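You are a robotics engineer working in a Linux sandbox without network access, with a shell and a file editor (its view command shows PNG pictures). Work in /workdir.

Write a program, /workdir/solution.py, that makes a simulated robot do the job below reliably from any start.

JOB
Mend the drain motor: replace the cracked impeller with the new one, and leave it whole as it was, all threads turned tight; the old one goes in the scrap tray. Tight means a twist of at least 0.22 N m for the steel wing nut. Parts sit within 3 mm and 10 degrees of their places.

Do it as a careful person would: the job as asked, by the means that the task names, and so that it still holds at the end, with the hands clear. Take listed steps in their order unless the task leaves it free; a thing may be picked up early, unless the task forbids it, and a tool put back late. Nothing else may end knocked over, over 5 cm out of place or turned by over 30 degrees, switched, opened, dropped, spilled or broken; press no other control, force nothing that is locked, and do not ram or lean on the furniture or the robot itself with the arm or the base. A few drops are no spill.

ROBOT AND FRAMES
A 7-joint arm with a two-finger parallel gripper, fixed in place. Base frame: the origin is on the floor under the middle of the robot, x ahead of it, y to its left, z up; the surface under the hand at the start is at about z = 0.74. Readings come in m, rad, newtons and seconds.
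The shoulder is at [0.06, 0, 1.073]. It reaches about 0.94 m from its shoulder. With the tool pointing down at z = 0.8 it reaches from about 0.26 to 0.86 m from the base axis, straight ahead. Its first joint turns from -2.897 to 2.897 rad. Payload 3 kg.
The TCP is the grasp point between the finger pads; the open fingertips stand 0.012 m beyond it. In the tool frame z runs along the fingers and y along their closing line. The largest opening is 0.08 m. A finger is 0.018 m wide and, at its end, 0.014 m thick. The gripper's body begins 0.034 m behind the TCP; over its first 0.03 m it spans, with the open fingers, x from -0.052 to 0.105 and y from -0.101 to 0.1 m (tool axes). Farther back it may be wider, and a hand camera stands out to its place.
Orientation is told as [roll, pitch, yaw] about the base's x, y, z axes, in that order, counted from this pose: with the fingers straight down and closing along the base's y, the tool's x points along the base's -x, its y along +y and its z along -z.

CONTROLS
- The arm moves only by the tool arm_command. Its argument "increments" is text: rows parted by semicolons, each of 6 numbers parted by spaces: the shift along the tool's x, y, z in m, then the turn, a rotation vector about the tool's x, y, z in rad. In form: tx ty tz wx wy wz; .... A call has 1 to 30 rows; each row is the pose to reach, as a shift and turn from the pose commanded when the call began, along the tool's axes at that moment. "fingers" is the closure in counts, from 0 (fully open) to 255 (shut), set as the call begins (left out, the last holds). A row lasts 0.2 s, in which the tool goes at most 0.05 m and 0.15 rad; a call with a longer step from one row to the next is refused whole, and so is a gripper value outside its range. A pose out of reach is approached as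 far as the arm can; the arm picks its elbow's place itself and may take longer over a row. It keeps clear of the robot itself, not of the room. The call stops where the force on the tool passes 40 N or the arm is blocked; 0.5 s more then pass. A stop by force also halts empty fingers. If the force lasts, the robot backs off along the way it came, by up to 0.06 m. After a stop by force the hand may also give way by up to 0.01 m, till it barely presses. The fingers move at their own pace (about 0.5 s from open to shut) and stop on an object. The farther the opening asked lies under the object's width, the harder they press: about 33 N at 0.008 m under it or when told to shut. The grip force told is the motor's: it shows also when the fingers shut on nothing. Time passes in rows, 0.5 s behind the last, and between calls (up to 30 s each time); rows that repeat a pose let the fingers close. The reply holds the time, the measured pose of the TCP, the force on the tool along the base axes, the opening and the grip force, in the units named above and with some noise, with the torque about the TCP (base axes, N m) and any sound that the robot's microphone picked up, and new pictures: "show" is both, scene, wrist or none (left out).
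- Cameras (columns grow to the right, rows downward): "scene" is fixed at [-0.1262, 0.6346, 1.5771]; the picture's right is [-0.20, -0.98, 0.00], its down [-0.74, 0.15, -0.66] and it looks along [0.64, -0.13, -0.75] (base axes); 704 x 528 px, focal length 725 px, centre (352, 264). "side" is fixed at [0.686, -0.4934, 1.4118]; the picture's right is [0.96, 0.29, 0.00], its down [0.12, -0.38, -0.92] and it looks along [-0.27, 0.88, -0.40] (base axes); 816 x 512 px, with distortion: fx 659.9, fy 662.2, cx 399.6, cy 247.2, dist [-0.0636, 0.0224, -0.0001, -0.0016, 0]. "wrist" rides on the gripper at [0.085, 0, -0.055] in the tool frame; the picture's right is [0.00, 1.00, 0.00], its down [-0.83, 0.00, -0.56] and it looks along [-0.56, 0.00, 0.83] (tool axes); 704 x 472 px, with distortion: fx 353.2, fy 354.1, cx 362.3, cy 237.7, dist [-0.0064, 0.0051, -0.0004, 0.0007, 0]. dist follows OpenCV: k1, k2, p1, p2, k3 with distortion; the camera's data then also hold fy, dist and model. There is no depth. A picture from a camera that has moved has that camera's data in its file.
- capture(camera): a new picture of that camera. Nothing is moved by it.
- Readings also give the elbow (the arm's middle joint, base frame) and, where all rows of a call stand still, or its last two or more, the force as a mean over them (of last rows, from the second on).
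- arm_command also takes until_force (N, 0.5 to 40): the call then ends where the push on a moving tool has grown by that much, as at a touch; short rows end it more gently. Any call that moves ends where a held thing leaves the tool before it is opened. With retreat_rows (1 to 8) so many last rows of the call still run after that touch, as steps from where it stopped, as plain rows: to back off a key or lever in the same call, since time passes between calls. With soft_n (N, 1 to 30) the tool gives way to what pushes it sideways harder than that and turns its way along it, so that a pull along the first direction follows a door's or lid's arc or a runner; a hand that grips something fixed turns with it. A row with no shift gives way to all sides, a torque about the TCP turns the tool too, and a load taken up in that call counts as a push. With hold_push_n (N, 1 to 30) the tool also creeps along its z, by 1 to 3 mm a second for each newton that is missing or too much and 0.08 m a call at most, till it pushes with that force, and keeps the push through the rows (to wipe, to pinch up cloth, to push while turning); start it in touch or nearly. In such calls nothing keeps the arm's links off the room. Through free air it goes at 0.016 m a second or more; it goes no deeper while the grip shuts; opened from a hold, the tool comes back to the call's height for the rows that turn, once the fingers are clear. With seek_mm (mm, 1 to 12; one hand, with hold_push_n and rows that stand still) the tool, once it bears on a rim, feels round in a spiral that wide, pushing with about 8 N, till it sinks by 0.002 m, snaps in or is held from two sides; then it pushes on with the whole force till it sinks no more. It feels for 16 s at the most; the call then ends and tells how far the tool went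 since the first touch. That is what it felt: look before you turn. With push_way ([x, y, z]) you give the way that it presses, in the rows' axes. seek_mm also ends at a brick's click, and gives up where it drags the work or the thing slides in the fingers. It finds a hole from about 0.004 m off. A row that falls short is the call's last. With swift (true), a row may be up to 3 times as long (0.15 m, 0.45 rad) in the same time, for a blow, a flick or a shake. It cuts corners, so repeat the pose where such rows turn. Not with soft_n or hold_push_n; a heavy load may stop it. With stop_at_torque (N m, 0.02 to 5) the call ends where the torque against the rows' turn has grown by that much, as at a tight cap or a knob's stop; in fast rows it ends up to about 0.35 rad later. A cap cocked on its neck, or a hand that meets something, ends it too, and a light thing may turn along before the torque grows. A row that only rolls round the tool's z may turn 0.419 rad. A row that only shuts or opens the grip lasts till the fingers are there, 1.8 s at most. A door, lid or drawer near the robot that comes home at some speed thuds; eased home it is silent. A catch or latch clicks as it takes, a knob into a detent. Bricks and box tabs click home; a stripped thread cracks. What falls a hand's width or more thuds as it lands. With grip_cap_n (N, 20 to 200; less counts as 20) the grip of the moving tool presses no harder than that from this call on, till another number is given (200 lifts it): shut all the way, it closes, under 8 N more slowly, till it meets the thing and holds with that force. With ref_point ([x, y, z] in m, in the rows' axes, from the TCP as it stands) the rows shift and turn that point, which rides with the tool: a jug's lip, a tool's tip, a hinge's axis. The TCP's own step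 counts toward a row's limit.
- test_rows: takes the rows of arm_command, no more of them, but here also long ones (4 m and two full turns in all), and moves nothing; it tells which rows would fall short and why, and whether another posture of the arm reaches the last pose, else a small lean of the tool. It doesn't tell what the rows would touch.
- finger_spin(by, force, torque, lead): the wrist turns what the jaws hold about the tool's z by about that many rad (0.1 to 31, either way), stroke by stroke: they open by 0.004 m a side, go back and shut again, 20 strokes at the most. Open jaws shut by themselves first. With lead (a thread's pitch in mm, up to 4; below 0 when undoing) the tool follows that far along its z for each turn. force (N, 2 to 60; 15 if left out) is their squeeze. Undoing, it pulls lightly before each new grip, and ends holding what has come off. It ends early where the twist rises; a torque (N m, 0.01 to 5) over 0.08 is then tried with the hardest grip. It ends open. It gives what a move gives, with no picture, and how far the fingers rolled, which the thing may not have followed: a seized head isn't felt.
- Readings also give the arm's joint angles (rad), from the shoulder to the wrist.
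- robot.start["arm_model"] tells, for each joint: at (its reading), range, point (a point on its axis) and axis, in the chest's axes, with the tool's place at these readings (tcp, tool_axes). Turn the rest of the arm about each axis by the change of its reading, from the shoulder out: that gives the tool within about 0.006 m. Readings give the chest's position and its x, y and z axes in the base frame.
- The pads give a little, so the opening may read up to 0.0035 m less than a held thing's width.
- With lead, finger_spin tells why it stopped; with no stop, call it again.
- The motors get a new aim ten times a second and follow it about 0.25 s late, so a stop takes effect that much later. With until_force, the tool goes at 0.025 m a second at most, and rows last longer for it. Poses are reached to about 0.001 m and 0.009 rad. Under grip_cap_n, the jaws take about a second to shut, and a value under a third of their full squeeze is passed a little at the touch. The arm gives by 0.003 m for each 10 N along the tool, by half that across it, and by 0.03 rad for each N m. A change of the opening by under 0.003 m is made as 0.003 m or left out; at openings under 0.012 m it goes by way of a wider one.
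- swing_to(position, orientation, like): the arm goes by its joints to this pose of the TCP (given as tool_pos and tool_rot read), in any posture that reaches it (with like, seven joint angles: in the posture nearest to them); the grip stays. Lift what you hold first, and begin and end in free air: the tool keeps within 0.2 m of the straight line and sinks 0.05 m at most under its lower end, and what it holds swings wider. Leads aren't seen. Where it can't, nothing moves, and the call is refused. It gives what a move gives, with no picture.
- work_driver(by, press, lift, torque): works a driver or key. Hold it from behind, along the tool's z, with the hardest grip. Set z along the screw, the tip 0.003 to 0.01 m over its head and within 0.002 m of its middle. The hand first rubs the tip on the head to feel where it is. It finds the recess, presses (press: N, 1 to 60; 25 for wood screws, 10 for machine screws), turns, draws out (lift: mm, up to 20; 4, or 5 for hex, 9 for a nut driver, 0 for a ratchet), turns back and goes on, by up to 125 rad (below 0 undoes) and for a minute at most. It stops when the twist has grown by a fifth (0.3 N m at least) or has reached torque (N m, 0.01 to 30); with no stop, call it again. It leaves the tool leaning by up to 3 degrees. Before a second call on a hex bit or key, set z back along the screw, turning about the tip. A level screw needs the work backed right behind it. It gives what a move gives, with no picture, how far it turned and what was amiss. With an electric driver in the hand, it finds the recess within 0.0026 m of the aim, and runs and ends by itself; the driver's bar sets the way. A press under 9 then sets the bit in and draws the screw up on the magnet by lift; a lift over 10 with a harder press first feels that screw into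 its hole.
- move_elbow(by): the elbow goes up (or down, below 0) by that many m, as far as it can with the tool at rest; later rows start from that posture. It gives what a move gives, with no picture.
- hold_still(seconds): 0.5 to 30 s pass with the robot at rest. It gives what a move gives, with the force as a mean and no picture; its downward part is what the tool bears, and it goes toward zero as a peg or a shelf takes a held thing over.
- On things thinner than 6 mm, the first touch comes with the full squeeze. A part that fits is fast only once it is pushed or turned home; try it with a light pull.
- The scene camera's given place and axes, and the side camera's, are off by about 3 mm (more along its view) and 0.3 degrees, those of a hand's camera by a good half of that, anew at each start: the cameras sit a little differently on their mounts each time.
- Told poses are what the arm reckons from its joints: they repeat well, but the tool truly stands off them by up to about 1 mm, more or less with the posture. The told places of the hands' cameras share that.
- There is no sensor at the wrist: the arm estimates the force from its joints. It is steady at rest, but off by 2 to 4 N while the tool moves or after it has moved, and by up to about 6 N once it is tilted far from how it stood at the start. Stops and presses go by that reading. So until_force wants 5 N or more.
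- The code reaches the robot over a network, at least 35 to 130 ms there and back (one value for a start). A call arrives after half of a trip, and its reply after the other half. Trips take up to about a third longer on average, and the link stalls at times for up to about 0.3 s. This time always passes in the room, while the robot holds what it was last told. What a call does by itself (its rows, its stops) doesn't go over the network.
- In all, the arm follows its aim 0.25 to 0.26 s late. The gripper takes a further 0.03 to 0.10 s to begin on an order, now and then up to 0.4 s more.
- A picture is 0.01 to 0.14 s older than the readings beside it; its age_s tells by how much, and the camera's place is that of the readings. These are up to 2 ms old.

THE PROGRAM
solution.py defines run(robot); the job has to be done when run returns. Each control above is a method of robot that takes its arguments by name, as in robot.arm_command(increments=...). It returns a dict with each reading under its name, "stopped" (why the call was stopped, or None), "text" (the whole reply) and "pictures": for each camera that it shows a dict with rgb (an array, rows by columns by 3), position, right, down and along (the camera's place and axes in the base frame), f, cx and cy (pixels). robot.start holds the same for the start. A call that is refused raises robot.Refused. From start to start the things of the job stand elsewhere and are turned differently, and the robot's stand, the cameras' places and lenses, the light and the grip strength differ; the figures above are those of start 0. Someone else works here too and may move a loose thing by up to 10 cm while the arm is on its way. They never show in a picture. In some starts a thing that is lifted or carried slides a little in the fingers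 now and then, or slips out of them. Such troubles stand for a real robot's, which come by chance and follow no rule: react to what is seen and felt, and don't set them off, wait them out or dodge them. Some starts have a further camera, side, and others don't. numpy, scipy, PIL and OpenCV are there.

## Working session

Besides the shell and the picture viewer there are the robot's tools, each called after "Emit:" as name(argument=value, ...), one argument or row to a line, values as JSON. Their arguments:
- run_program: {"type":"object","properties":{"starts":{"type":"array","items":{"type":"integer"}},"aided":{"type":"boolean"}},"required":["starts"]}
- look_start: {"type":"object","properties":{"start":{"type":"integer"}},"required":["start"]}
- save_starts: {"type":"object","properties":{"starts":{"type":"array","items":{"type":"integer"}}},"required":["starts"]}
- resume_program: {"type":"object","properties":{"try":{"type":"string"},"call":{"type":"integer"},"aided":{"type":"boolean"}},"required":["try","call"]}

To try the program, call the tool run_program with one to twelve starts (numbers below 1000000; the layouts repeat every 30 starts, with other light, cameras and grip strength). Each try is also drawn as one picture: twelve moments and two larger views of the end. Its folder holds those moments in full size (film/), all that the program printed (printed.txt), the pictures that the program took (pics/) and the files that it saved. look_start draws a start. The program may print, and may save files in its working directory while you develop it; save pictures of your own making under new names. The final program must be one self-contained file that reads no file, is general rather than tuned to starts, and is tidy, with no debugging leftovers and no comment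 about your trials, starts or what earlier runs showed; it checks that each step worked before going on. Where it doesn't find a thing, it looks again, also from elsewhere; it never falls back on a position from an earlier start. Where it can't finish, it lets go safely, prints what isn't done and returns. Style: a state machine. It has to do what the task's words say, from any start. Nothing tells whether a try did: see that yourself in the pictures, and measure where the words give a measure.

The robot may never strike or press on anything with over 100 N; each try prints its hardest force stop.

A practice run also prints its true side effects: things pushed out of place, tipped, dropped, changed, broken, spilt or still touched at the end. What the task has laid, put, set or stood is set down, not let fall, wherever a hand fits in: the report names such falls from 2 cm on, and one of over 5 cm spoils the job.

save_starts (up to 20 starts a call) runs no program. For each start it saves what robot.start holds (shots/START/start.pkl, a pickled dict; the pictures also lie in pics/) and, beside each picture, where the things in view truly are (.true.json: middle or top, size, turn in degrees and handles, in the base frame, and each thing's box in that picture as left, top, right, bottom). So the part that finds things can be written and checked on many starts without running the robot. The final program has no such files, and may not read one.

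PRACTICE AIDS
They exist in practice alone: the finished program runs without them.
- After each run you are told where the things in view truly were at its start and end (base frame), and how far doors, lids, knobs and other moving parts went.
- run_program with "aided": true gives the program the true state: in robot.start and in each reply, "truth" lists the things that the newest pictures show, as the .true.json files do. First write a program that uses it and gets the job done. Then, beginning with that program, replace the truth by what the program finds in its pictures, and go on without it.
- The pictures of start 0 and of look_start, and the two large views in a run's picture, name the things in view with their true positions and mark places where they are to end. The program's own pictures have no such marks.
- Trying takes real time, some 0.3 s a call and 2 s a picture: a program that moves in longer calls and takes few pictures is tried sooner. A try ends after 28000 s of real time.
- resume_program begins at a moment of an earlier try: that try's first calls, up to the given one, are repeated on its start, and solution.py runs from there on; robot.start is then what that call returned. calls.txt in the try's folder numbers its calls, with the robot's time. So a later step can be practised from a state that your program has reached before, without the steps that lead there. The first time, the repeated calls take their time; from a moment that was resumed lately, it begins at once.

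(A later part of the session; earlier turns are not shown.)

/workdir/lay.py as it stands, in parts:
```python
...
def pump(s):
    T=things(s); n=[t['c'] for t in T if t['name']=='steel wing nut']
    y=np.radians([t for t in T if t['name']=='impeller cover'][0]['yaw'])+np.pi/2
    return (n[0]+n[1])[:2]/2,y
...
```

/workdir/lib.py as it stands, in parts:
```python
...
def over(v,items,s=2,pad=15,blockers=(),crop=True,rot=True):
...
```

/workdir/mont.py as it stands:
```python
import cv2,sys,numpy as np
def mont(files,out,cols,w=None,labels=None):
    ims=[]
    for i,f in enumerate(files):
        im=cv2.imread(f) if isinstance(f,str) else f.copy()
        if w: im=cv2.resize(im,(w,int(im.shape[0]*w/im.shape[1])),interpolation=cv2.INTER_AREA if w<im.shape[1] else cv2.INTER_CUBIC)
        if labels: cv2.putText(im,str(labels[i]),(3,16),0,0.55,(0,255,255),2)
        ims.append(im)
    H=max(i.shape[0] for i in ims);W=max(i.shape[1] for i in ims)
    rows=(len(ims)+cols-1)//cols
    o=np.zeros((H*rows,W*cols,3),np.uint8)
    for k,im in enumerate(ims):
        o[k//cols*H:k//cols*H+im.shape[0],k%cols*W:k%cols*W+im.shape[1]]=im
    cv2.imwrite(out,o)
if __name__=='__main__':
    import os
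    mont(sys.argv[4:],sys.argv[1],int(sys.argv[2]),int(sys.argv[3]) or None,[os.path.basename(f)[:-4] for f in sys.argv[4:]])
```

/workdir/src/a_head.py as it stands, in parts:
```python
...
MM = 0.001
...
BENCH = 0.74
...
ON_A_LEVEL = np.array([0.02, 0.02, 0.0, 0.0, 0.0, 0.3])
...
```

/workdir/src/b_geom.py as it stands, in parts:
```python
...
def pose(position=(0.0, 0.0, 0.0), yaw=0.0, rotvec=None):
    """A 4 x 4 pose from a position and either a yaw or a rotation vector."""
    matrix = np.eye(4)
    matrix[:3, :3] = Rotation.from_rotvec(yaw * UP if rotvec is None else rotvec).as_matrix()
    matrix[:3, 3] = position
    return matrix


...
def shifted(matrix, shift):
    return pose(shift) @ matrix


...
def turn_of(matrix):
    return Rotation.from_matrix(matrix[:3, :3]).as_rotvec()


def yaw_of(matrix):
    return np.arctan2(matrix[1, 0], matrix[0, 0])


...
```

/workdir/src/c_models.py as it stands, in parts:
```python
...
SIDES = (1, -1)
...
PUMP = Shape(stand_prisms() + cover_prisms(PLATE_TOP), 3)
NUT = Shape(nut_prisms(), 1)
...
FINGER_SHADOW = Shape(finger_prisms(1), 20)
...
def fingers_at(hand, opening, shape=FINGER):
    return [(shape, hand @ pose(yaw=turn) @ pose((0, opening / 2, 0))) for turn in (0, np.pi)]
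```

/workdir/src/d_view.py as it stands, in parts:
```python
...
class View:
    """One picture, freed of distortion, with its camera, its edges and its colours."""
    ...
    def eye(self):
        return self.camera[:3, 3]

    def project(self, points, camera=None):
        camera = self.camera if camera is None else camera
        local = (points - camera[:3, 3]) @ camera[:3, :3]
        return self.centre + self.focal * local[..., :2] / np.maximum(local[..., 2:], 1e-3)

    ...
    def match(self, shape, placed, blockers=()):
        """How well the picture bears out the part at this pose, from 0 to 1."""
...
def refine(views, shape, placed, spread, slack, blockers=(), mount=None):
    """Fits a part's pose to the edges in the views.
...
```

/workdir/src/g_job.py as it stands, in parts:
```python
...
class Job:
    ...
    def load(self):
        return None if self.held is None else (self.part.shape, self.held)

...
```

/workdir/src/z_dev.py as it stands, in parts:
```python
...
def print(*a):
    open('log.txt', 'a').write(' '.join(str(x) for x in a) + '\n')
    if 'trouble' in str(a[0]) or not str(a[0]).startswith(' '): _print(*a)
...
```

```bash
cd /workdir && cat src/f_plan.py src/z_dev.py lib.py
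```

```text
# ---------------------------------------------------------------- planning

class Place(Enum):
    PUMP = "on the pump"
    BENCH = "on the bench"
    TRAY = "in the scrap tray"
    HAND = "in the hand"
    ASTRAY = "astray"


@dataclass(eq=False)
class Part:
    """A loose thing: its model, how it is held, where it belongs and where it is."""

    name: str
    shape: Shape
    anchor: tuple               # a point (mm) and its colour, to look for
    period: float               # the turn after which it looks the same
    place: Place
    grip_height: float = 0.0
    grip_yaws: tuple = ()       # (yaw of the hand on the part, how awkward that is)
    width: float = 0.0          # the opening that is read while it is held
    opening: float = 0.0        # the opening to take it with
    seat: np.ndarray = None     # its pose in the pump's frame
    entry: float = 0.0          # how far over its seat it meets the stud or the shaft
    pose: np.ndarray = None


def wing_nut(name, side):
    return Part(name, NUT, ((0, 0, 8), ANY), np.pi, Place.PUMP, 15 * MM, ((np.pi / 2, 0), (-np.pi / 2, 0)),
                13.5 * MM, 30 * MM, pose(np.array([0, side * STUD_SPACING, NUT_SEAT]) * MM), (STUD_TOP - NUT_SEAT) * MM)


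def impeller(name, shape, tint, place):
    yaws = tuple((np.radians(yaw), 0.8 * (yaw % 90 > 0)) for yaw in range(0, 360, 5))
    return Part(name, shape, ((0, 0, 20), tint), np.pi / 2, place, 28.5 * MM, yaws,
                14.8 * MM, 36 * MM, pose(SHAFT_FOOT * MM * UP), (SHAFT_TOP - SHAFT_FOOT) * MM)


def cover():
    yaws = tuple((np.radians(yaw), abs(yaw) / 240) for yaw in range(-180, 180, 15))
    return Part("cover", COVER, ((0, 0, 45), GREY), 2 * np.pi, Place.PUMP, 58 * MM, yaws,
                26.6 * MM, 50 * MM, pose(PLATE_TOP * MM * UP), (STUD_TOP - PLATE_TOP) * MM)


class Workplace:
    """What stands on the bench, and the ways for the hand among it."""

    MARGIN = 5 * MM
    HOVER = 0.09
    CEILING = BENCH + 0.41

    def __init__(self, arm):
        self.arm = arm
        self.pump = None
        self.leaflets = []
        self.survey = []
        self.bad_spots = []
        self.nuts = [wing_nut("left wing nut", 1), wing_nut("right wing nut", -1)]
        self.cover = cover()
        self.old = impeller("cracked impeller", OLD_IMPELLER, ANY, Place.PUMP)
        self.new = impeller("new impeller", NEW_IMPELLER, GREY, Place.BENCH)
        self.tray = Part("scrap tray", TRAY, ((45, 0, 20), RED), np.pi, Place.BENCH)
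        self.parts = [*self.nuts, self.cover, self.old, self.new, self.tray]

    def things(self, *without):
        """All that stands about, as (shape, pose)."""
        parts = [part for part in self.parts if part not in without and part.pose is not None and part.place != Place.HAND]
        return [(STAND, self.pump), *self.leaflets, *((part.shape, part.pose) for part in parts)]

    @staticmethod
    def movers(hand, opening, load=None):
        """The hand, its fingers and its load, which is a shape and its pose in the hand."""
        return [(HAND, hand), *fingers_at(hand, opening), *([(load[0], hand @ load[1])] if load else [])]

    def room(self, hand, part):
        """The least gap while the open hand comes down on the part along its own z."""
        obstacles = self.things(part)
        movers = self.movers(hand, part.opening)
        if not self.arm.reaches(hand) or lowest(movers) < BENCH + 1.5 * MM or gap(movers[1:], obstacles) < 1.5 * MM:
            return 0.0
        least = gap(movers[:1], obstacles)
        for back in np.linspace(0, self.HOVER, 5)[1:]:
            if least > 0:
                least = min(least, gap(self.movers(hand @ pose(back * UP), part.opening), obstacles))
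        return least if self.arm.reaches(hand @ pose(self.HOVER * UP)) else 0.0

    def grip_for(self, part):
        """The best hand pose to take the part with, and whether the part can be fitted as it is then held."""
        options = []
        for (yaw, awkward), pitch in product(part.grip_yaws, np.radians([0, 5, -5, 10, -10, 15, -15, 22, -22, 30, -30])):
            hand = part.pose @ pose(part.grip_height * UP, yaw) @ pose(rotvec=(0, pitch, 0))
            cost = awkward + 0.05 * abs(self.arm.roll_off(hand) - self.arm.roll_off(self.arm.aim))
            options.append((cost + (0.8 + abs(pitch) if pitch else 0), hand, awkward < 0.8 and pitch == 0))
        best = (np.inf, None, False)
        for cost, hand, plain in sorted(options, key=lambda option: option[0]):
            if cost < best[0]:
                room = self.room(hand, part)
                cost += 200 * max(0, 0.012 - room)
                if room > 3 * MM and cost < best[0]:
                    best = (cost, hand, plain)
        if best[1] is None:
            raise Trouble(f"the hand has no room at the {part.name}")
        log('grip', round(self.room(best[1], part) / MM, 1), best[2], np.degrees([wrap(yaw_of(best[1]) - yaw_of(self.pump)), tilt_of(best[1])]).round())
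        return best[1:]

    def hands_for(self, part, held, goal, yaws):
        """Hand poses that bring the held part to the goal turned by one of the yaws, the best first."""
        hands = [goal @ pose(yaw=yaw) @ np.linalg.inv(held) for yaw in yaws]
        hands.sort(key=lambda hand: abs(self.arm.roll_off(hand) - self.arm.roll_off(self.arm.aim)))
        return (hand for hand in hands if self.room(hand, part) > self.MARGIN)

    def is_bare(self, points):
        blockers = [(PUMP, self.pump), *self.leaflets]
        return np.any([view.tinted(points, BROWN) & view.shows(points, blockers) for view in self.survey], axis=0)

    def parking_for(self, part, held):
        """A hand pose that stands the held part on a free piece of the bench."""
        spots = grid(self.pump[:3, 3], 0.27, 15 * MM) + BENCH * UP
        size = np.linalg.norm(part.shape.corners[:, :2], axis=1).max()
        crowding = np.zeros(len(spots))
        for other in self.parts:
            if other is not part and other.pose is not None and other.place != Place.PUMP:
                wanted = 0.19 if self.cover in (part, other) else 0.13 if other is self.tray else 0.08
                crowding += np.maximum(0, wanted - np.linalg.norm((spots - other.pose[:3, 3]) * LEVEL, axis=1))
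        for spot in self.bad_spots:
            crowding += np.linalg.norm((spots - spot) * LEVEL, axis=1) < size + 0.03
        stretch = np.maximum(0, np.linalg.norm((spots - self.arm.shoulder) * LEVEL, axis=1) - 0.68)
        way = np.linalg.norm(spots - self.pump[:3, 3], axis=1)
        cost = np.abs(way - 0.17) + 5 * crowding + 2 * stretch
        room = np.min([shape.distance(where, spots + 5 * MM * UP, 0.2) for shape, where in self.things(part)], axis=0)
        yaws = (0.0,) if part is self.cover else np.arange(12) * np.pi / 6
        for spot in spots[np.argsort(cost)][np.array(room > size + 0.012)[np.argsort(cost)]]:
            if np.mean(self.is_bare(grid(spot, size + 0.02, 8 * MM) + BENCH * UP)) > 0.97:
                for hand in self.hands_for(part, held, pose(spot, yaw_of(self.pump)), yaws):
                    upright_hand = pose(spot + part.grip_height * UP, yaw_of(hand))
                    if self.room(upright_hand, part) > 3 * self.MARGIN:
                        return hand
        raise Trouble(f"there is no free place for the {part.name}")

    def route(self, target, opening, load=None):
        """Waypoints to the target: up, across at the lowest clear height, and down."""
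        start, obstacles = self.arm.aim, self.things()
        ends = [gap(self.movers(hand, opening, load), obstacles) for hand in (start, target)]
        wanted = min(3 * self.MARGIN, *(0.8 * room for room in ends if room > 0))
        for height in np.arange(max(start[2, 3], target[2, 3]), self.CEILING + 0.03, 0.02):
            points = [shifted(hand, (height - hand[2, 3]) * UP) for hand in (start, target)]
            across = self.arm.line(*points, shift=0.02, turn=0.2)
            down = self.arm.line(points[1], target, shift=0.02)
            if all(gap(self.movers(hand, opening, load), obstacles) > wanted for hand in across + down):
                return [point for point in points if abs(point[2, 3] - (start if point is points[0] else target)[2, 3]) > MM] + [target]
        raise Trouble("there is no clear way for the hand")


USE_HOLD = False
_LOG = []
def log(*a):
    _LOG.append(' '.join(str(x) for x in a))
    open('log.txt', 'a').write('      ' + _LOG[-1] + '\n')
_print = print
def print(*a):
    open('log.txt', 'a').write(' '.join(str(x) for x in a) + '\n')
    if 'trouble' in str(a[0]) or not str(a[0]).startswith(' '): _print(*a)
class _Rec:
    def __init__(s, robot):
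        s._r = robot; s.start = robot.start; s.Refused = robot.Refused; s.calls = []
    def __getattr__(s, name):
        def f(**k):
            try: r = getattr(s._r, name)(**k)
            except s.Refused as e:
                s.calls.append((name, k, str(e))); raise
            c = dict(r); c['pictures'] = {n: dict(p, rgb=cv2.imencode('.png', np.asarray(p['rgb']))[1]) for n, p in (r.get('pictures') or {}).items()}
            s.calls.append((name, k, c))
            if r.get('stopped'): log('#%d stop:' % len(s.calls), r['stopped'][:110])
            for l in r['text'].split('\n'):
                if 'sound' in l or 'heard' in l: log('#%d' % len(s.calls), l[:200])
            if r.get('pictures'): log('#%d pic' % len(s.calls), [(t['name'][:9], t.get('centre'), t.get('yaw'), t.get('tilt')) for t in r.get('truth', []) if t['name'][:5] in ('steel', 'impel', 'crack', 'new i')] or '')
            return r
        return f
_run = run
def run(robot):
    import pickle, time
    np.set_printoptions(suppress=True, linewidth=200)
    rec = _Rec(robot); t = time.time()
    try: _run(rec)
    finally:
        pickle.dump(dict(start=robot.start, calls=rec.calls), open('calls.pkl', 'wb')); _print('real %.0f cpu %.0f' % (time.time() - t, time.process_time()))
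for _f in ('a_head','b_geom','c_models','d_view','e_arm','f_plan','g_job'): exec(open('/workdir/src/%s.py'%_f).read())
import cam,time,sys
from mont import mont
np.set_printoptions(precision=3,suppress=True,linewidth=200)
def tool(p,rpy):
    T=pose(p); T[:3,:3]=Rotation.from_euler('xyz',rpy).as_matrix()@np.diag([-1.,1,-1]); return T
def fingers(T,w): return [(FINGER_SHADOW,T@pose((0,w/2,0))),(FINGER_SHADOW,T@pose((0,-w/2,0),np.pi))]
def over(v,items,s=2,pad=15,blockers=(),crop=True,rot=True):
    im=(255*(v.rgb[:,:,::-1]/255.)**0.8).astype(np.uint8); im=cv2.resize(im,None,fx=s,fy=s,interpolation=cv2.INTER_CUBIC); U=[]
    for k,(sh,T) in enumerate(items):
        idx,uv,n,_=v.outline(sh,T,[x for j,x in enumerate(items) if j!=k]+list(blockers)); U.append(uv)
        for u in uv: cv2.circle(im,tuple(np.round(((u+0.5)*s-0.5)*16).astype(int)),14,(0,255,0),-1,cv2.LINE_AA,4)
    U=np.concatenate(U) if U else []
    if crop and len(U):
        lo=np.maximum(U.min(0)-pad,0).astype(int)*s; hi=(U.max(0)+pad).astype(int)*s; im=im[lo[1]:hi[1],lo[0]:hi[0]]
    return cv2.rotate(im,cv2.ROTATE_180) if rot else im
log=print
```

```bash
cd /workdir && cat src/g_job.py
```

```text
# ----------------------------------------------------------- state machine

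class Job:
    """The state machine. Each state is a method that returns the next state."""

    GOOD_MATCH, SURE_MATCH = 0.45, 0.56
    PITCH = 1.0 * MM
    TIGHT = 0.62            # the reading to reach; it may lie 0.25 N m over the true twist
    NUT_STIFFNESS = 0.75    # N m for each rad past the seat
    MOST_TROUBLES = 12

    def __init__(self, robot):
        self.robot = robot
        self.arm = Arm(robot)
        self.world = Workplace(self.arm)
        self.mount = np.eye(4)
        self.part = self.goal = self.held = None
        self.tight = set()
        self.troubles = 0

    def run(self):
        state = self.find_pump
        while state:
            print(f"{self.arm.reply['time_s']:6.1f} s  {state.__name__} {self.part.name if self.part else ''}")
            try:
                state = state()
            except (Trouble, self.robot.Refused) as trouble:
                print(f"          trouble: {trouble}")
                self.troubles += 1
                state = self.recover if self.troubles < self.MOST_TROUBLES else None

    # ------------------------------------------------------------- helpers

    @property
    def load(self):
        return None if self.held is None else (self.part.shape, self.held)

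    def travel(self, target, opening=None):
        self.arm.move(*self.world.route(target, max(self.arm.width, opening or 0), self.load), opening=opening)

    def look(self):
        picture = self.arm.picture()
        blockers = fingers_at(self.arm.hand, self.arm.width, FINGER_SHADOW)
        if self.held is not None:
            blockers.append((self.part.shape, self.arm.hand @ self.held))
        return View(picture, self.mount, blockers)

    def fixed_views(self):
        for name in self.robot.start["pictures"]:
            if name != "wrist":
                yield View(self.robot.capture(camera=name)["pictures"][name])

    def spot_pump(self, views):
        found = [pair for view in views for pair in search(
            view, PUMP, ((-60, 0, 106), YELLOW), upright(BENCH, 2 * np.pi), self.arm.shoulder, 0.9)[:1]]
        match, placed = max(found, key=lambda pair: pair[0], default=(0, None))
        return placed if match > self.GOOD_MATCH else None

    def spot(self, view, part, centre, radius, height=BENCH):
        """The part's pose if the view shows it standing at this height in the circle."""
        found = search(view, part.shape, part.anchor, upright(height, part.period), centre, radius, self.world.things(part))
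        log('spot', part.name, radius, [round(float(m), 2) for m, _ in found[:3]], found and found[0][1][:3, 3].round(4), found and np.degrees(yaw_of(found[0][1])).round(1))
        return found[0][1] if found and found[0][0] > self.GOOD_MATCH else None

    def lookouts(self, centre):
        """Views of a place from several sides and from the fixed cameras."""
        for height, turn in ((0.31, 0.0), (0.31, 2.0), (0.31, -2.0), (0.40, 0.0)):
            hand = pose(centre * LEVEL + (BENCH + height) * UP)
            hand = hand @ pose(yaw=self.arm.easy_yaw(hand) + turn)
            if self.arm.reaches(hand):
                self.travel(hand)
                yield self.look()
        yield from self.fixed_views()

    def hunt(self, part, views):
        """Finds a part that is not where it was, in the views at hand or in new ones."""
        centre, radius = (self.world.pump[:3, 3], 0.47) if part.pose is None else (part.pose[:3, 3], 0.2)
        best = (self.GOOD_MATCH, None)
        for number, view in enumerate(chain(views, self.lookouts(centre)), 1):
            found = search(view, part.shape, part.anchor, upright(BENCH, part.period), centre, radius, self.world.things(part))
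            log('hunt', part.name, radius, [round(float(m), 2) for m, _ in found[:3]], found and found[0][1][:3, 3].round(4), found and np.degrees(yaw_of(found[0][1])).round(1))
            best = max([best, *found], key=lambda pair: pair[0])
            if best[0] > self.SURE_MATCH or (best[1] is not None and number > len(views)):
                part.pose, part.place = best[1], Place.BENCH
                return
        raise Trouble(f"the {part.name} is nowhere to be seen")

    def sight(self, part, hover):
        """Fixes a part's pose from close by; hover gives the hand pose to look from."""
        for _ in range(4):
            self.travel(hover(), None if self.held is not None else self.part.opening)
            self.arm.raise_elbow()
            view = self.look()
            placed = self.spot(view, part, part.pose[:3, 3], 0.012, part.pose[2, 3])
            if placed is not None:
                part.pose = placed
                return
            self.hunt(part, [view])
        raise Trouble(f"the {part.name} cannot be made out")

    def check_hold(self):
        """Makes sure that the part is in the fingers and measures how it lies there."""
        arm, part = self.arm, self.part
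        picture = arm.picture()
        if not -3 * MM < arm.width - part.width < 7 * MM:
            raise Trouble(f"the {part.name} is not in the fingers")
        view = View(picture, self.mount, fingers_at(np.eye(4), arm.width, FINGER_SHADOW), arm.hand)
        held = refine([view], part.shape, self.held, IN_THE_FINGERS, 2 * MM)[0]
        change = held @ np.linalg.inv(self.held)
        log('hold', part.name, round(float(view.match(part.shape, self.held)), 2), round(float(view.match(part.shape, held)), 2), ((held[:3, 3] - self.held[:3, 3]) / MM).round(1), turn_of(change).round(3), arm.width)
        self.held = held if USE_HOLD else self.held

    def let_go(self, place):
        arm, part = self.arm, self.part
        part.pose, part.place = arm.hand @ self.held, place
        arm.grip(part.opening)
        self.held = None
        arm.move(arm.aim @ pose(self.world.HOVER * UP))

    def set_down(self, hand):
        """Lowers the held part till it stands; tells whether it did so at the right height."""
        self.arm.move(shifted(hand, 0.03 * UP))
        touched = self.arm.feel(shifted(hand, -0.012 * UP))
        log('down', touched, round((self.arm.hand[2, 3] - hand[2, 3]) / MM, 1))
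        return touched and self.arm.hand[2, 3] < hand[2, 3] + 6 * MM

    def regrip(self, axis, off):
        """Lets go of the nut, lifts the fingers over its wings, rolls back and takes it again."""
        arm, nut = self.arm, self.part
        above = shifted(arm.aim, 0.022 * UP)
        back = arm.arc(above, above, off - arm.roll_off(above), 0.0, arm.ROW_ROLL)
        hand = pose(apply(axis, nut.grip_height * UP), yaw_of(back[-1]))
        stopped = arm.follow([arm.aim, arm.aim, above, *back], nut.opening)
        self.held = None
        arm.raise_elbow()
        if stopped:
            raise Trouble(f"the fingers caught on the {nut.name}")
        arm.move(hand)
        self.shut(np.linalg.inv(pose(nut.grip_height * UP, np.pi / 2)))

    def shut(self, held):
        self.arm.grip(0.0)
        if not -3 * MM < self.arm.width - self.part.width < 7 * MM:
            raise Trouble(f"the fingers missed the {self.part.name}")
        self.held = held

    def comes_off(self):
        """Pulls lightly at the held nut."""
        arm = self.arm
        height, start = arm.hand[2, 3], arm.aim
        arm.follow([shifted(start, 3 * MM * UP)] * 2)
        rise = arm.hand[2, 3] - height
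        log('pull', round(rise / MM, 1), arm.reply['force'], arm.width)
        return rise > 1.5 * MM

    # -------------------------------------------------------------- states

    def find_pump(self):
        arm, world = self.arm, self.world
        pictures = self.robot.start["pictures"].values()
        arm.move(shifted(arm.aim, (world.CEILING - arm.aim[2, 3]) * UP))
        guess = self.spot_pump(View(picture) for picture in pictures)
        for azimuth in (0.8, 0.0, -0.8, 0.4, 1.2, 1.8, None):
            if guess is not None:
                arm.move(guess @ pose((-0.17, 0, world.CEILING - BENCH)), opening=0.08)
                world.survey = [self.look()]
                world.pump = self.spot_pump(world.survey)
                if world.pump is not None and apart(world.pump, guess) < 0.05:
                    return self.calibrate
            if azimuth is not None:
                arm.move(pose(arm.shoulder * LEVEL + world.CEILING * UP, azimuth) @ pose((0.42, 0, 0)))
                guess = self.spot_pump([self.look(), *self.fixed_views()])
        raise Trouble("the pump is nowhere to be seen")

    def calibrate(self):
        """Fits the pump's pose and the hand camera's mount to views from three sides."""
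        arm, world = self.arm, self.world
        for turn, height in ((-2.0, 0.30), (0.0, 0.22), (2.0, 0.22)):
            arm.move(pose(world.pump[:3, 3] + height * UP, arm.easy_yaw(world.pump) + turn))
            world.survey.append(self.look())
        world.pump, self.mount = refine(world.survey, PUMP, world.pump, ON_A_LEVEL, 8 * MM, mount=self.mount)
        log('pump', world.pump[:2, 3].round(4), np.degrees(yaw_of(world.pump)).round(2), (self.mount[:3, 3] / MM).round(1))
        if min(view.match(PUMP, world.pump) for view in world.survey) < self.GOOD_MATCH:
            raise Trouble("the views of the pump do not agree")
        for part in (*world.nuts, world.cover, world.old):
            part.pose = world.pump @ part.seat
        return self.map_bench

    def map_bench(self):
        world = self.world
        world.leaflets = find_leaflets(world.survey, world.pump)
        log('leaflets', [((np.linalg.inv(world.pump) @ w)[:2, 3].round(3), np.degrees(yaw_of(w) - yaw_of(world.pump)).round()) for _, w in world.leaflets])
        for part in (world.tray, world.new):
            self.hunt(part, world.survey)
        return self.choose

    def choose(self):
        world = self.world
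        steps = [(nut, Place.BENCH) for nut in world.nuts] + [(world.cover, Place.BENCH)]
        steps += [(world.old, Place.TRAY), (world.new, Place.PUMP)]
        if world.new.place == Place.PUMP:
            steps = [(world.old, Place.TRAY), (world.cover, Place.PUMP)] + [(nut, Place.PUMP) for nut in world.nuts]
        self.part, self.goal = next(((part, place) for part, place in steps if part.place != place), (None, None))
        return self.grasp if self.part else self.finish

    def grasp(self):
        arm, world, part = self.arm, self.world, self.part
        self.sight(part, lambda: world.grip_for(part)[0] @ pose(world.HOVER * UP))
        if part.place == Place.PUMP:
            part.pose[:2, 3] = (world.pump @ part.seat)[:2, 3]
        hand, self.plain = world.grip_for(part)
        arm.move(hand @ pose(0.035 * UP))
        if arm.feel(hand, 8):
            raise Trouble(f"the fingers touched something at the {part.name}")
        arm.move(hand)
        self.shut(np.linalg.inv(hand) @ part.pose)
        return self.unscrew if part in world.nuts and part.place == Place.PUMP else self.lift

    def unscrew(self):
        arm, nut = self.arm, self.part
        self.tight.discard(nut)
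        for _ in range(20):
            angle = max(0.5, np.pi / 2 - arm.roll_off(arm.aim))
            rise = self.PITCH * angle / (2 * np.pi)
            if arm.follow(arm.arc(arm.aim, arm.aim, angle, rise, arm.ROW_ROLL)):
                raise Trouble(f"the {nut.name} does not turn")
            nut.pose = pose(nut.pose[:3, 3] + rise * UP, yaw_of(arm.aim) + np.pi / 2)
            if self.comes_off():
                return self.lift
            self.regrip(nut.pose, arm.roll_off(arm.aim) - np.pi)
        raise Trouble(f"the {nut.name} does not come off")

    def lift(self):
        arm, part = self.arm, self.part
        start = arm.aim
        clear = part.entry + 8 * MM if part.place == Place.PUMP else 0.01
        part.place = Place.HAND
        if arm.feel(shifted(start, clear * UP), 14):
            raise Trouble(f"the {part.name} does not come free")
        if part.pose[2, 3] < BENCH + 0.02:
            arm.move(start @ pose(0.05 * UP))
        self.check_hold()
        if self.goal == Place.TRAY:
            return self.scrap
        return self.fit if self.goal == Place.PUMP and self.plain else self.park

    def park(self):
        arm, world, part = self.arm, self.world, self.part
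        hand = world.parking_for(part, self.held)
        self.travel(shifted(hand, 0.05 * UP))
        self.check_hold()
        if not self.set_down(hand):
            world.bad_spots.append(hand[:3, 3])
            raise Trouble(f"the {part.name} did not come to stand on the bench")
        self.let_go(Place.BENCH)
        return self.confirm

    def scrap(self):
        world, part = self.world, self.part

        def drop_hand():
            floor = world.tray.pose @ pose(4 * MM * UP)
            for hand in world.hands_for(part, self.held, floor, np.arange(24) * np.pi / 12):
                return hand
            raise Trouble("the hand has no room at the scrap tray")

        self.sight(world.tray, lambda: shifted(drop_hand(), world.HOVER * UP))
        self.check_hold()
        if not self.set_down(drop_hand()):
            raise Trouble(f"the {part.name} did not come to stand in the tray")
        self.let_go(Place.TRAY)
        return self.confirm

    def fit(self):
        arm, world, part = self.arm, self.world, self.part
        seat = world.pump @ part.seat
        is_nut = part in world.nuts

        def seated_hand():
            yaws = np.arange(0, 2 * np.pi, part.period)
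            if is_nut:
                yaws = [arm.easy_yaw(seat) + np.pi / 2 + yaw_of(self.held) - yaw_of(seat)]
            for hand in world.hands_for(part, self.held, seat, yaws):
                return hand
            raise Trouble(f"the hand has no room to fit the {part.name}")

        self.travel(shifted(seated_hand(), (part.entry + 0.015) * UP))
        arm.raise_elbow()
        self.check_hold()
        hand = seated_hand()
        arm.move(shifted(hand, (part.entry + 0.005) * UP))
        home = hand[2, 3] + (part.entry - 3 * MM if is_nut else 2.5 * MM)
        arm.feel(shifted(hand, -4 * MM * UP))
        log('fit', round((arm.hand[2, 3] - hand[2, 3]) / MM, 1), ((arm.hand[:2, 3] - hand[:2, 3]) / MM).round(1))
        if arm.hand[2, 3] > home:
            arm.seek(8 if is_nut else 10)
            log('seek', round((arm.hand[2, 3] - hand[2, 3]) / MM, 1), ((arm.hand[:2, 3] - hand[:2, 3]) / MM).round(1), arm.reply['stopped'])
        if arm.hand[2, 3] > home:
            arm.feel(shifted(arm.aim, (hand[2, 3] - 4 * MM - arm.aim[2, 3]) * UP), 10)
            log('fit', round((arm.hand[2, 3] - hand[2, 3]) / MM, 1))
        if arm.hand[2, 3] > home:
            raise Trouble(f"the {part.name} does not go on")
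        if is_nut:
            part.pose, part.place = shifted(seat, 6 * MM * UP), Place.PUMP
            return self.tighten
        self.let_go(Place.PUMP)
        return self.confirm

    def tighten(self):
        arm, nut = self.arm, self.part
        seat = self.world.pump @ nut.seat
        arm.follow([shifted(arm.aim, -1.5 * MM * UP)])
        turned = twist = 0.0
        for _ in range(40):
            room = arm.roll_off(arm.aim) + np.pi / 2
            if room < 0.05:
                self.regrip(nut.pose, arm.roll_off(arm.aim) + np.pi)
                continue
            angle = room if twist < 0.3 else min(room, (self.TIGHT + 0.1 - twist) / self.NUT_STIFFNESS)
            sink = min(self.PITCH * angle / (2 * np.pi), nut.pose[2, 3] - seat[2, 3])
            before = arm.roll_off(arm.aim)
            stopped = arm.follow(arm.arc(arm.aim, seat, -angle, -sink), stop_at_torque=0.4)
            done = before - arm.roll_off(arm.aim)
            turned += done
            nut.pose = pose(nut.pose[:3, 3] - sink * done / angle * UP, yaw_of(arm.aim) + np.pi / 2)
            twist = arm.reply["wrist_torque"][2]
            if stopped or twist > 0.3:
                twist = arm.twist()
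            log('turn', round(turned / np.pi, 2), stopped, round(twist, 2), arm.reply['force'], arm.width, round((arm.hand[2, 3] - seat[2, 3] - nut.grip_height) / MM, 1))
            if twist > self.TIGHT:
                self.let_go(Place.PUMP)
                self.tight.add(nut)
                return self.confirm
        raise Trouble(f"the {nut.name} does not get tight")

    def confirm(self):
        part = self.part
        view = self.look()
        height = {Place.PUMP: (self.world.pump @ part.seat)[2, 3], Place.BENCH: BENCH, Place.TRAY: BENCH + 4 * MM}
        placed = self.spot(view, part, part.pose[:3, 3], 0.012, height[part.place])
        if placed is None:
            raise Trouble(f"the {part.name} is not seen {part.place.value}")
        free = refine([view], part.shape, placed, np.r_[[0.003] * 3, [0.1] * 3], 2 * MM, self.world.things(part))[0]
        log('free', ((free[:3, 3] - placed[:3, 3]) / MM).round(1), round(tilt_of(free), 3), (np.linalg.inv(self.world.pump @ part.seat) @ placed)[:3, 3].round(4))
        part.pose = placed
        return self.choose

    def recover(self):
        log('recover', self.arm.reply['text'])
        self.look()
        list(self.fixed_views())
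        self.arm.move(shifted(self.arm.aim, 0.1 * UP))
        self.look()
        list(self.fixed_views())
        return None

    def finish(self):
        self.travel(self.world.pump @ pose((-0.1, 0, 0.35)), 0.08)
        print("The drain motor is mended.")
        return None


def run(robot):
    Job(robot).run()
```

```bash
cd /workdir && grep -v pic runs/014_start3/log.txt | cut -c1-200 | tail -80; ls runs/014_start3 runs/014_start3/pics | head -40; nproc; free -g
```

```text
 144.6 s  park left wing nut
      hold left wing nut 0.49 0.73 [ 0.   0.5 -0.7] [-0.002 -0.008 -0.006] 0.0133
      #83 stop: stopped in row 10: the force on the tool changed by as much as was asked; the commanded pose now lies on the r
      down True 0.7
 154.1 s  confirm left wing nut
      spot left wing nut 0.012 [0.65, 0.54, 0.49] [0.1772 0.536  0.74  ] -74.9
      free [0.1 0.3 0.7] 0.028 [-0.1697 -0.0591 -0.122 ]
 154.9 s  choose left wing nut
 154.9 s  grasp right wing nut
      grip 14.8 True [90.  0.]
      spot right wing nut 0.012 [0.47, 0.4, 0.39] [0.3417 0.6147 0.862 ] 51.8
      grip 14.8 True [97.  0.]
 165.7 s  unscrew right wing nut
      pull 0.0 [2.1, 5.9, -2.8] 0.0133
      pull 0.0 [0.7, 7.1, -5.2] 0.0133
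      pull 0.0 [1.6, 6.7, -3.6] 0.0133
      pull 0.0 [2.3, 7.1, -4.7] 0.0133
      pull 0.0 [1.6, 4.8, -4.2] 0.0133
      pull 0.1 [0.7, 4.0, -5.6] 0.0133
      pull 0.0 [2.7, 5.6, -6.3] 0.0133
      pull 0.0 [4.1, 6.2, -5.3] 0.0133
      pull 0.0 [3.7, 6.2, -5.3] 0.0133
      pull 0.0 [3.4, 5.2, -1.6] 0.0133
      pull 0.0 [1.4, 4.7, -6.5] 0.0133
      pull 0.0 [2.8, 5.5, -6.0] 0.0133
      pull 2.3 [1.2, 2.7, -0.8] 0.0133
 269.9 s  lift right wing nut
      hold right wing nut 0.58 0.73 [ 0.7  0.4 -0.3] [-0.    -0.008 -0.024] 0.0133
 272.2 s  park right wing nut
      hold right wing nut 0.52 0.72 [0.  0.5 0.1] [-0.002  0.    -0.027] 0.0133
      #160 stop: stopped in row 10: the force on the tool changed by as much as was asked; the commanded pose now lies on the r
      down True 0.1
 281.3 s  confirm right wing nut
      spot right wing nut 0.012 [0.7, 0.49, 0.48] [0.2527 0.4903 0.74  ] -44.1
      free [0.2 0.2 0.8] 0.025 [-0.1483 -0.0287 -0.122 ]
 282.1 s  choose right wing nut
 282.1 s  grasp cover
      grip 19.8 True [0. 0.]
      spot cover 0.012 [0.84, 0.71, 0.48] [0.2967 0.6567 0.824 ] 44.9
      grip 19.8 True [0. 0.]
 296.8 s  lift cover
      hold cover 0.57 0.83 [ 0.1 -0.3  0.8] [ 0.002 -0.003  0.004] 0.0267
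 301.1 s  park cover
      hold cover 0.6 0.85 [ 0.3 -0.1  0.7] [ 0.002 -0.006  0.004] 0.0267
      #176 stop: stopped in row 10: the force on the tool changed by as much as was asked; the commanded pose now lies on the r
      down True -0.1
 310.9 s  confirm cover
      spot cover 0.012 [0.85, 0.72, 0.48] [0.0578 0.6867 0.74  ] 44.8
      free [ 0.  -0.1  0.6] 0.004 [-0.1483  0.19   -0.084 ]
 311.6 s  choose cover
 311.6 s  grasp cracked impeller
      grip 15.8 True [0. 0.]
      spot cracked impeller 0.012 [0.79, 0.79, 0.79] [0.2967 0.6566 0.826 ] 44.9
      grip 15.8 True [0. 0.]
 321.7 s  lift cracked impeller
      hold cracked impeller 0.66 0.75 [-0.5 -0.3  0.9] [ 0.002 -0.091  0.004] 0.0148
 324.4 s  scrap cracked impeller
      spot scrap tray 0.012 [0.43, 0.42, 0.42] [0.3958 0.5546 0.74  ] -45.1
      hunt scrap tray 0.2 [0.75, 0.48, 0.47] [0.4221 0.5416 0.74  ] 31.7
      spot scrap tray 0.012 [0.43, 0.42, 0.41] [0.3984 0.5269 0.74  ] 31.1
      hunt scrap tray 0.2 [0.69, 0.49, 0.43] [0.4221 0.5414 0.74  ] 31.3
      spot scrap tray 0.012 [0.44, 0.41, 0.39] [0.3978 0.5264 0.74  ] 30.8
      hunt scrap tray 0.2 [0.71, 0.47, 0.46] [0.4199 0.5403 0.74  ] 32.1
      spot scrap tray 0.012 [0.44, 0.43, 0.36] [0.3935 0.524  0.74  ] 31.1
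      hunt scrap tray 0.2 [0.7, 0.47, 0.45] [0.4194 0.5404 0.74  ] 32.0
          trouble: the scrap tray cannot be made out
 336.6 s  recover cracked impeller
      recover time_s: 336.6
tool_pos: [0.4202, 0.5405, 0.8625]
tool_rot: [0.007, -0.002, 0.295]
force: [1.5, 0.1, 0.1]
mean force: [1.55, -0.06, 0.13]
wrist_torque: [-0.13, 0.1, -0.04]
width: 0.0148
finger_force: 30.0
joint angles: [0.66, 0.6, 0.351, 1.824, -0.279, 0.761, 0.86]
elbow: [0.2339, 0.171, 1.29]
joints allow a turn about the tool's z of: [1.92, -4.887]
chest position: [-0.0, -0.0, 1.073]
chest axes: [[1.0, 0.0, 0.0], [0.0, 1.0, 0.0], [0.0, 0.0, 1.0]]
runs/014_start3:
calls.pkl
calls.txt
film
film.png
log.txt
pics
printed.txt
solution.py

runs/014_start3/pics:
000_scene.json
000_scene.png
000_side.json
000_side.png
000_wrist.json
000_wrist.png
004_wrist.json
004_wrist.png
006_wrist.json
006_wrist.png
009_wrist.json
009_wrist.png
011_wrist.json
011_wrist.png
015_wrist.json
015_wrist.png
100_wrist.json
100_wrist.png
103_wrist.json
103_wrist.png
109_wrist.json
109_wrist.png
111_wrist.json
111_wrist.png
189_wrist.json
189_wrist.png
191_wrist.json
191_wrist.png
196_wrist.json
2
               total        used        free      shared  buff/cache   available
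Mem:               3           0           3           0           0           3
Swap:              0           0           0
```

```bash
cd /workdir && grep -v pic runs/014_start2/log.txt | cut -c1-200 | head -14;  grep -v pic runs/014_start4/log.txt | cut -c1-200 | head -14; grep -v pic runs/014_start3/log.txt | cut -c1-200 | head -14; cat lay.py cam.py mont.py; cat runs/014_start2/printed.txt | tail -20
```

```text
   0.0 s  find_pump 
   7.0 s  calibrate 
      pump [0.1896 0.6215] 44.74 [-0.1  2.9 -5.4]
  20.1 s  map_bench 
      leaflets [(array([ 0.147, -0.035]), np.float64(-8.0)), (array([ 0.171, -0.494]), np.float64(0.0))]
      hunt scrap tray 0.47 [0.82, 0.76, 0.61] [0.276  0.4523 0.74  ] -35.6
      hunt new impeller 0.47 [0.63, 0.63, 0.62] [0.3767 0.5061 0.74  ] -59.3
  20.1 s  choose 
  20.1 s  grasp left wing nut
      grip 14.8 True [90.  0.]
      spot left wing nut 0.012 [0.53, 0.47, 0.4] [0.1526 0.6618 0.862 ] 50.6
      grip 14.8 True [96.  0.]
  35.4 s  unscrew left wing nut
      pull 0.1 [0.6, -0.6, -8.5] 0.0135
   0.0 s  find_pump 
   6.8 s  calibrate 
      pump [0.2622 0.6217] 44.96 [ 0.8 -2.1  5.9]
  20.2 s  map_bench 
      leaflets [(array([ 0.171, -0.005]), np.float64(3.0)), (array([ 0.174, -0.521]), np.float64(0.0))]
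      hunt scrap tray 0.47 [0.89, 0.68, 0.65] [0.3775 0.4556 0.74  ] -45.0
      hunt new impeller 0.47 [0.64, 0.63, 0.54] [0.4596 0.5053 0.74  ] 53.3
  20.2 s  choose 
  20.2 s  grasp left wing nut
      grip 14.8 True [90.  0.]
      spot left wing nut 0.012 [0.5, 0.48, 0.3] [0.2226 0.6634 0.862 ] 39.9
      grip 14.8 True [85.  0.]
  35.7 s  unscrew left wing nut
      pull 0.0 [2.5, 2.4, -5.4] 0.0133
   0.0 s  find_pump 
   8.8 s  calibrate 
      pump [0.2969 0.6564] 44.8 [0.9 0.2 1.4]
  22.2 s  map_bench 
      leaflets [(array([0.147, 0.031]), np.float64(10.0)), (array([ 0.174, -0.521]), np.float64(0.0))]
      hunt scrap tray 0.47 [0.83, 0.76, 0.68] [0.4214 0.541  0.74  ] 31.0
      hunt new impeller 0.47 [0.59, 0.58, 0.51] [0.4873 0.4336 0.74  ] -61.9
  22.2 s  choose 
  22.2 s  grasp left wing nut
      grip 14.8 True [90.  0.]
      spot left wing nut 0.012 [0.5, 0.45, 0.39] [0.2596 0.6963 0.862 ] 50.6
      grip 14.8 True [96.  0.]
  37.6 s  unscrew left wing nut
      pull 0.0 [2.5, 5.1, -3.5] 0.0133
import json,glob,pickle,numpy as np,os
def things(s):
    th={}
    for f in glob.glob(f'shots/{s}/pics/*.true.json'):
        for t in json.load(open(f))['things']:
            c=t.get('centre',t.get('top')); th[(t['name'],tuple(c[:2]))]=dict(t,c=np.array(c))
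    return list(th.values())
def pump(s):
    T=things(s); n=[t['c'] for t in T if t['name']=='steel wing nut']
    y=np.radians([t for t in T if t['name']=='impeller cover'][0]['yaw'])+np.pi/2
    return (n[0]+n[1])[:2]/2,y
if __name__=='__main__':
  for s in range(30):
    T=things(s)+(things(s+30) if s<10 else []); C,y=pump(s)
    b=np.array([np.cos(y),np.sin(y)]); l=np.array([-b[1],b[0]])
    f=lambda p:'(%.3f,%.3f)'%((p[:2]-C)@b,(p[:2]-C)@l)
    o={t['name'][:9]:f(t['c'])+' %d'%(t['yaw']-np.degrees(y)) for t in T if t['name'] in('new impeller','scrap tray','drain motor leaflet')}
    print(s,'shoulder',f(np.array([0.06,0])),'r=%.2f'%np.linalg.norm(C-[0.06,0]),o)
import numpy as np, cv2, pickle
def load(f): return pickle.load(open(f,'rb'))
def K(pic): return np.array([[pic['f'],0,pic['cx']],[0,pic.get('fy',pic['f']),pic['cy']],[0,0,1.]]), np.array(pic.get('dist',np.zeros(5)),float)
def proj(pic,P):
    P=np.atleast_2d(P).astype(float); A=np.array([pic['right'],pic['down'],pic['along']])
    q=(P-pic['position'])@A.T
    k,d=K(pic)
    return cv2.projectPoints(q,np.zeros(3),np.zeros(3),k,d)[0][:,0]
def ray(pic,uv):
    k,d=K(pic); n=cv2.undistortPoints(np.array(uv,float).reshape(-1,1,2),k,d)[:,0]
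    A=np.array([pic['right'],pic['down'],pic['along']])
    return np.c_[n,np.ones(len(n))]@A
def onz(pic,uv,z):
    r=ray(pic,uv); return pic['position']+r*((z-pic['position'][2])/r[:,2])[:,None]
def circ(c,r,n=72):
    t=np.linspace(0,2*np.pi,n); return np.array(c)+r*np.c_[np.cos(t),np.sin(t),0*t]
def draw(pic,curves,box=None,s=3,rot=True,gamma=1.0):
    im=pic['rgb'][:,:,::-1]
    im=(255*(im/255.)**gamma).astype(np.uint8)
    im=cv2.resize(im,None,fx=s,fy=s,interpolation=cv2.INTER_CUBIC)
    for c in curves:
        uv=proj(pic,c)
        cv2.polylines(im,[np.round(((uv+0.0)*s-0.5)*16).astype(np.int32)],False,(0,255,0),1,cv2.LINE_AA,4)
    if box: im=im[box[1]*s:box[3]*s,box[0]*s:box[2]*s]
    return cv2.rotate(im,cv2.ROTATE_180) if rot else im
import cv2,sys,numpy as np
def mont(files,out,cols,w=None,labels=None):
    ims=[]
    for i,f in enumerate(files):
        im=cv2.imread(f) if isinstance(f,str) else f.copy()
        if w: im=cv2.resize(im,(w,int(im.shape[0]*w/im.shape[1])),interpolation=cv2.INTER_AREA if w<im.shape[1] else cv2.INTER_CUBIC)
        if labels: cv2.putText(im,str(labels[i]),(3,16),0,0.55,(0,255,255),2)
        ims.append(im)
    H=max(i.shape[0] for i in ims);W=max(i.shape[1] for i in ims)
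    rows=(len(ims)+cols-1)//cols
    o=np.zeros((H*rows,W*cols,3),np.uint8)
    for k,im in enumerate(ims):
        o[k//cols*H:k//cols*H+im.shape[0],k%cols*W:k%cols*W+im.shape[1]]=im
    cv2.imwrite(out,o)
if __name__=='__main__':
    import os
    mont(sys.argv[4:],sys.argv[1],int(sys.argv[2]),int(sys.argv[3]) or None,[os.path.basename(f)[:-4] for f in sys.argv[4:]])
          trouble: the hand has no room at the right wing nut
real 219 cpu 45
```

```bash
cd /workdir && cat >> lib.py <<'EOF'
def calls(run):
    d=cam.load('/workdir/runs/%s/calls.pkl'%run); out=[]
    for k,(n,kw,r) in enumerate(d['calls'],1):
        if isinstance(r,dict):
            for p in r['pictures'].values(): p['rgb']=cv2.imdecode(p['rgb'],1)
    return d
def hand_of(r): return pose(r['tool_pos'],rotvec=Rotation.from_euler('xyz',r['tool_rot']).as_rotvec())
def wpics(d): return [(k,r) for k,(n,kw,r) in enumerate(d['calls'],1) if isinstance(r,dict) and 'wrist' in r['pictures']]
def mkview(r,mount=np.eye(4)): return View(r['pictures']['wrist'],mount,fingers_at(hand_of(r),r['width'],FINGER_SHADOW))
EOF
cat > t10.py <<'EOF'
from lib import *
import lay
for s in (2,4,3):
    d=calls('014_start%d'%s); W=wpics(d); print(s,[k for k,_ in W][:12])
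    C,y=lay.pump(s); print('truth',C,np.degrees(y))
    V=[mkview(r) for k,r in W[:4]]
    P=pose((*C,BENCH),y); P=shifted(P,np.array([0.004,-0.003,0])); M=np.eye(4)
    for it in range(3):
        P,M=refine(V,PUMP,P,ON_A_LEVEL,8*MM if it==0 else 2*MM,mount=M)
        print(P[:2,3]*1000,np.degrees(yaw_of(P)).round(2),M[:3,3]*1000,turn_of(M)*1000,[round(v.match(PUMP,P),2) for v in V])
EOF
python3 t10.py
```

```text
2 [3, 5, 7, 9, 11, 79, 81, 86, 88, 90, 91, 95]
truth [0.191 0.622] 45.0
[189.615 621.499] 44.75 [-0.067  2.964 -5.393] [-3.448  1.23  -0.966] [np.float64(0.6), np.float64(0.7), np.float64(0.64), np.float64(0.59)]
[189.607 621.509] 44.78 [-0.118  2.931 -5.469] [-3.694  1.552 -1.506] [np.float64(0.6), np.float64(0.7), np.float64(0.64), np.float64(0.59)]
[189.616 621.506] 44.8 [-0.124  2.905 -5.489] [-3.798  1.61  -1.842] [np.float64(0.6), np.float64(0.7), np.float64(0.64), np.float64(0.6)]
4 [3, 5, 7, 9, 11, 79, 81, 86, 88, 90, 91, 95]
truth [0.262 0.622] 45.0
[262.198 621.67 ] 44.95 [ 0.78  -2.095  5.908] [-2.096  0.121  1.884] [np.float64(0.65), np.float64(0.65), np.float64(0.67), np.float64(0.65)]
[262.227 621.677] 44.89 [ 0.732 -2.255  5.963] [-2.646  0.141  3.27 ] [np.float64(0.65), np.float64(0.67), np.float64(0.66), np.float64(0.65)]
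[262.233 621.682] 44.84 [ 0.711 -2.286  5.956] [-2.783  0.112  4.028] [np.float64(0.64), np.float64(0.67), np.float64(0.66), np.float64(0.65)]
3 [3, 5, 7, 9, 11, 79, 81, 86, 88, 156, 158, 163]
truth [0.297 0.658] 45.0
[296.886 656.394] 44.81 [0.946 0.199 1.381] [-0.262  1.09   0.286] [np.float64(0.63), np.float64(0.67), np.float64(0.73), np.float64(0.66)]
[296.886 656.398] 44.8 [0.931 0.197 1.387] [-0.272  1.147  0.39 ] [np.float64(0.62), np.float64(0.67), np.float64(0.73), np.float64(0.65)]
[296.887 656.398] 44.8 [0.927 0.195 1.387] [-0.277  1.152  0.452] [np.float64(0.62), np.float64(0.67), np.float64(0.73), np.float64(0.65)]
```

```bash
cd /workdir && cat > t11.py <<'EOF'
from lib import *
import lay
ims=[]
for s in (2,4):
    d=calls('014_start%d'%s); W=dict(wpics(d))
    C,y=lay.pump(s)
    V=[mkview(W[k]) for k in (3,5,7,9)]
    P=pose((*C,BENCH),y); M=np.eye(4)
    P,M=refine(V,PUMP,P,ON_A_LEVEL,8*MM,mount=M)
    nuts=[(NUT,P@pose(np.array([0,side*58,122])*MM)) for side in SIDES]
    for k,j in ((11,0),(88,1)):
        v=mkview(W[k],M)
        c=v.project(nuts[j][1][:3,3]).astype(int)
        im=over(v,[(PUMP,P),nuts[j]],s=3,crop=False,rot=False)
        raw=cv2.resize((255*(v.rgb[:,:,::-1]/255.)**0.8).astype(np.uint8),None,fx=3,fy=3,interpolation=cv2.INTER_CUBIC)
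        for i in (raw,im): ims.append(i[max(0,c[1]-70)*3:(c[1]+60)*3,(c[0]-60)*3:(c[0]+60)*3])
        print(s,k,[round(v.match(NUT,nuts[j][1]@pose(yaw=a),[(PUMP,P)]),2) for a in np.radians(np.arange(-30,31,5))])
    for j in range(2):
        for v in V: print(j,[float(round(v.match(NUT,nuts[j][1]@pose(yaw=a),[(PUMP,P)]),2)) for a in np.radians(np.arange(-90,90,10))])
mont(ims,'o.png',4)
EOF
python3 t11.py
```

```text
2 11 [np.float64(0.43), np.float64(0.43), np.float64(0.5), np.float64(0.57), np.float64(0.54), np.float64(0.5), np.float64(0.65), np.float64(0.47), np.float64(0.5), np.float64(0.46), np.float64(0.5), np.float64(0.46), np.float64(0.41)]
2 88 [np.float64(0.34), np.float64(0.35), np.float64(0.43), np.float64(0.42), np.float64(0.43), np.float64(0.48), np.float64(0.49), np.float64(0.5), np.float64(0.44), np.float64(0.41), np.float64(0.41), np.float64(0.41), np.float64(0.41)]
0 [0.32, 0.3, 0.31, 0.31, 0.33, 0.34, 0.4, 0.37, 0.43, 0.55, 0.46, 0.38, 0.29, 0.27, 0.27, 0.28, 0.3, 0.36]
0 [0.34, 0.34, 0.34, 0.38, 0.36, 0.41, 0.39, 0.47, 0.46, 0.69, 0.47, 0.43, 0.38, 0.36, 0.39, 0.36, 0.41, 0.32]
0 [0.41, 0.44, 0.41, 0.4, 0.4, 0.46, 0.5, 0.51, 0.49, 0.72, 0.59, 0.54, 0.46, 0.46, 0.43, 0.43, 0.45, 0.44]
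0 [0.34, 0.35, 0.33, 0.38, 0.37, 0.42, 0.4, 0.46, 0.44, 0.71, 0.45, 0.44, 0.42, 0.38, 0.36, 0.33, 0.34, 0.34]
1 [0.34, 0.38, 0.35, 0.31, 0.31, 0.31, 0.3, 0.36, 0.48, 0.59, 0.53, 0.39, 0.39, 0.39, 0.33, 0.34, 0.32, 0.33]
1 [0.37, 0.37, 0.37, 0.35, 0.35, 0.37, 0.41, 0.47, 0.46, 0.63, 0.43, 0.45, 0.45, 0.43, 0.37, 0.33, 0.33, 0.35]
1 [0.35, 0.37, 0.37, 0.33, 0.38, 0.41, 0.41, 0.44, 0.48, 0.65, 0.5, 0.45, 0.38, 0.37, 0.37, 0.39, 0.38, 0.38]
1 [0.35, 0.39, 0.42, 0.37, 0.31, 0.32, 0.36, 0.41, 0.43, 0.61, 0.41, 0.4, 0.39, 0.36, 0.34, 0.34, 0.33, 0.35]
4 11 [np.float64(0.46), np.float64(0.44), np.float64(0.54), np.float64(0.55), np.float64(0.59), np.float64(0.55), np.float64(0.74), np.float64(0.5), np.float64(0.55), np.float64(0.47), np.float64(0.51), np.float64(0.47), np.float64(0.42)]
4 88 [np.float64(0.42), np.float64(0.41), np.float64(0.49), np.float64(0.51), np.float64(0.49), np.float64(0.49), np.float64(0.78), np.float64(0.51), np.float64(0.58), np.float64(0.5), np.float64(0.54), np.float64(0.44), np.float64(0.45)]
0 [0.32, 0.3, 0.34, 0.36, 0.35, 0.4, 0.36, 0.4, 0.53, 0.64, 0.55, 0.45, 0.35, 0.32, 0.33, 0.33, 0.37, 0.37]
0 [0.4, 0.37, 0.36, 0.35, 0.36, 0.41, 0.44, 0.46, 0.47, 0.69, 0.49, 0.46, 0.42, 0.41, 0.44, 0.44, 0.38, 0.38]
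0 [0.35, 0.34, 0.32, 0.33, 0.37, 0.38, 0.43, 0.44, 0.51, 0.66, 0.57, 0.5, 0.44, 0.4, 0.41, 0.42, 0.4, 0.36]
0 [0.33, 0.32, 0.32, 0.35, 0.35, 0.38, 0.36, 0.45, 0.43, 0.69, 0.45, 0.41, 0.4, 0.35, 0.33, 0.39, 0.33, 0.32]
1 [0.39, 0.4, 0.35, 0.31, 0.31, 0.3, 0.32, 0.37, 0.48, 0.61, 0.53, 0.45, 0.39, 0.39, 0.38, 0.37, 0.38, 0.35]
1 [0.37, 0.36, 0.37, 0.36, 0.35, 0.41, 0.4, 0.44, 0.5, 0.69, 0.47, 0.45, 0.43, 0.41, 0.34, 0.4, 0.39, 0.41]
1 [0.42, 0.4, 0.35, 0.43, 0.49, 0.49, 0.5, 0.49, 0.51, 0.77, 0.57, 0.51, 0.46, 0.43, 0.41, 0.41, 0.41, 0.42]
1 [0.31, 0.35, 0.39, 0.35, 0.35, 0.37, 0.44, 0.49, 0.47, 0.72, 0.46, 0.4, 0.39, 0.38, 0.33, 0.34, 0.33, 0.31]
```

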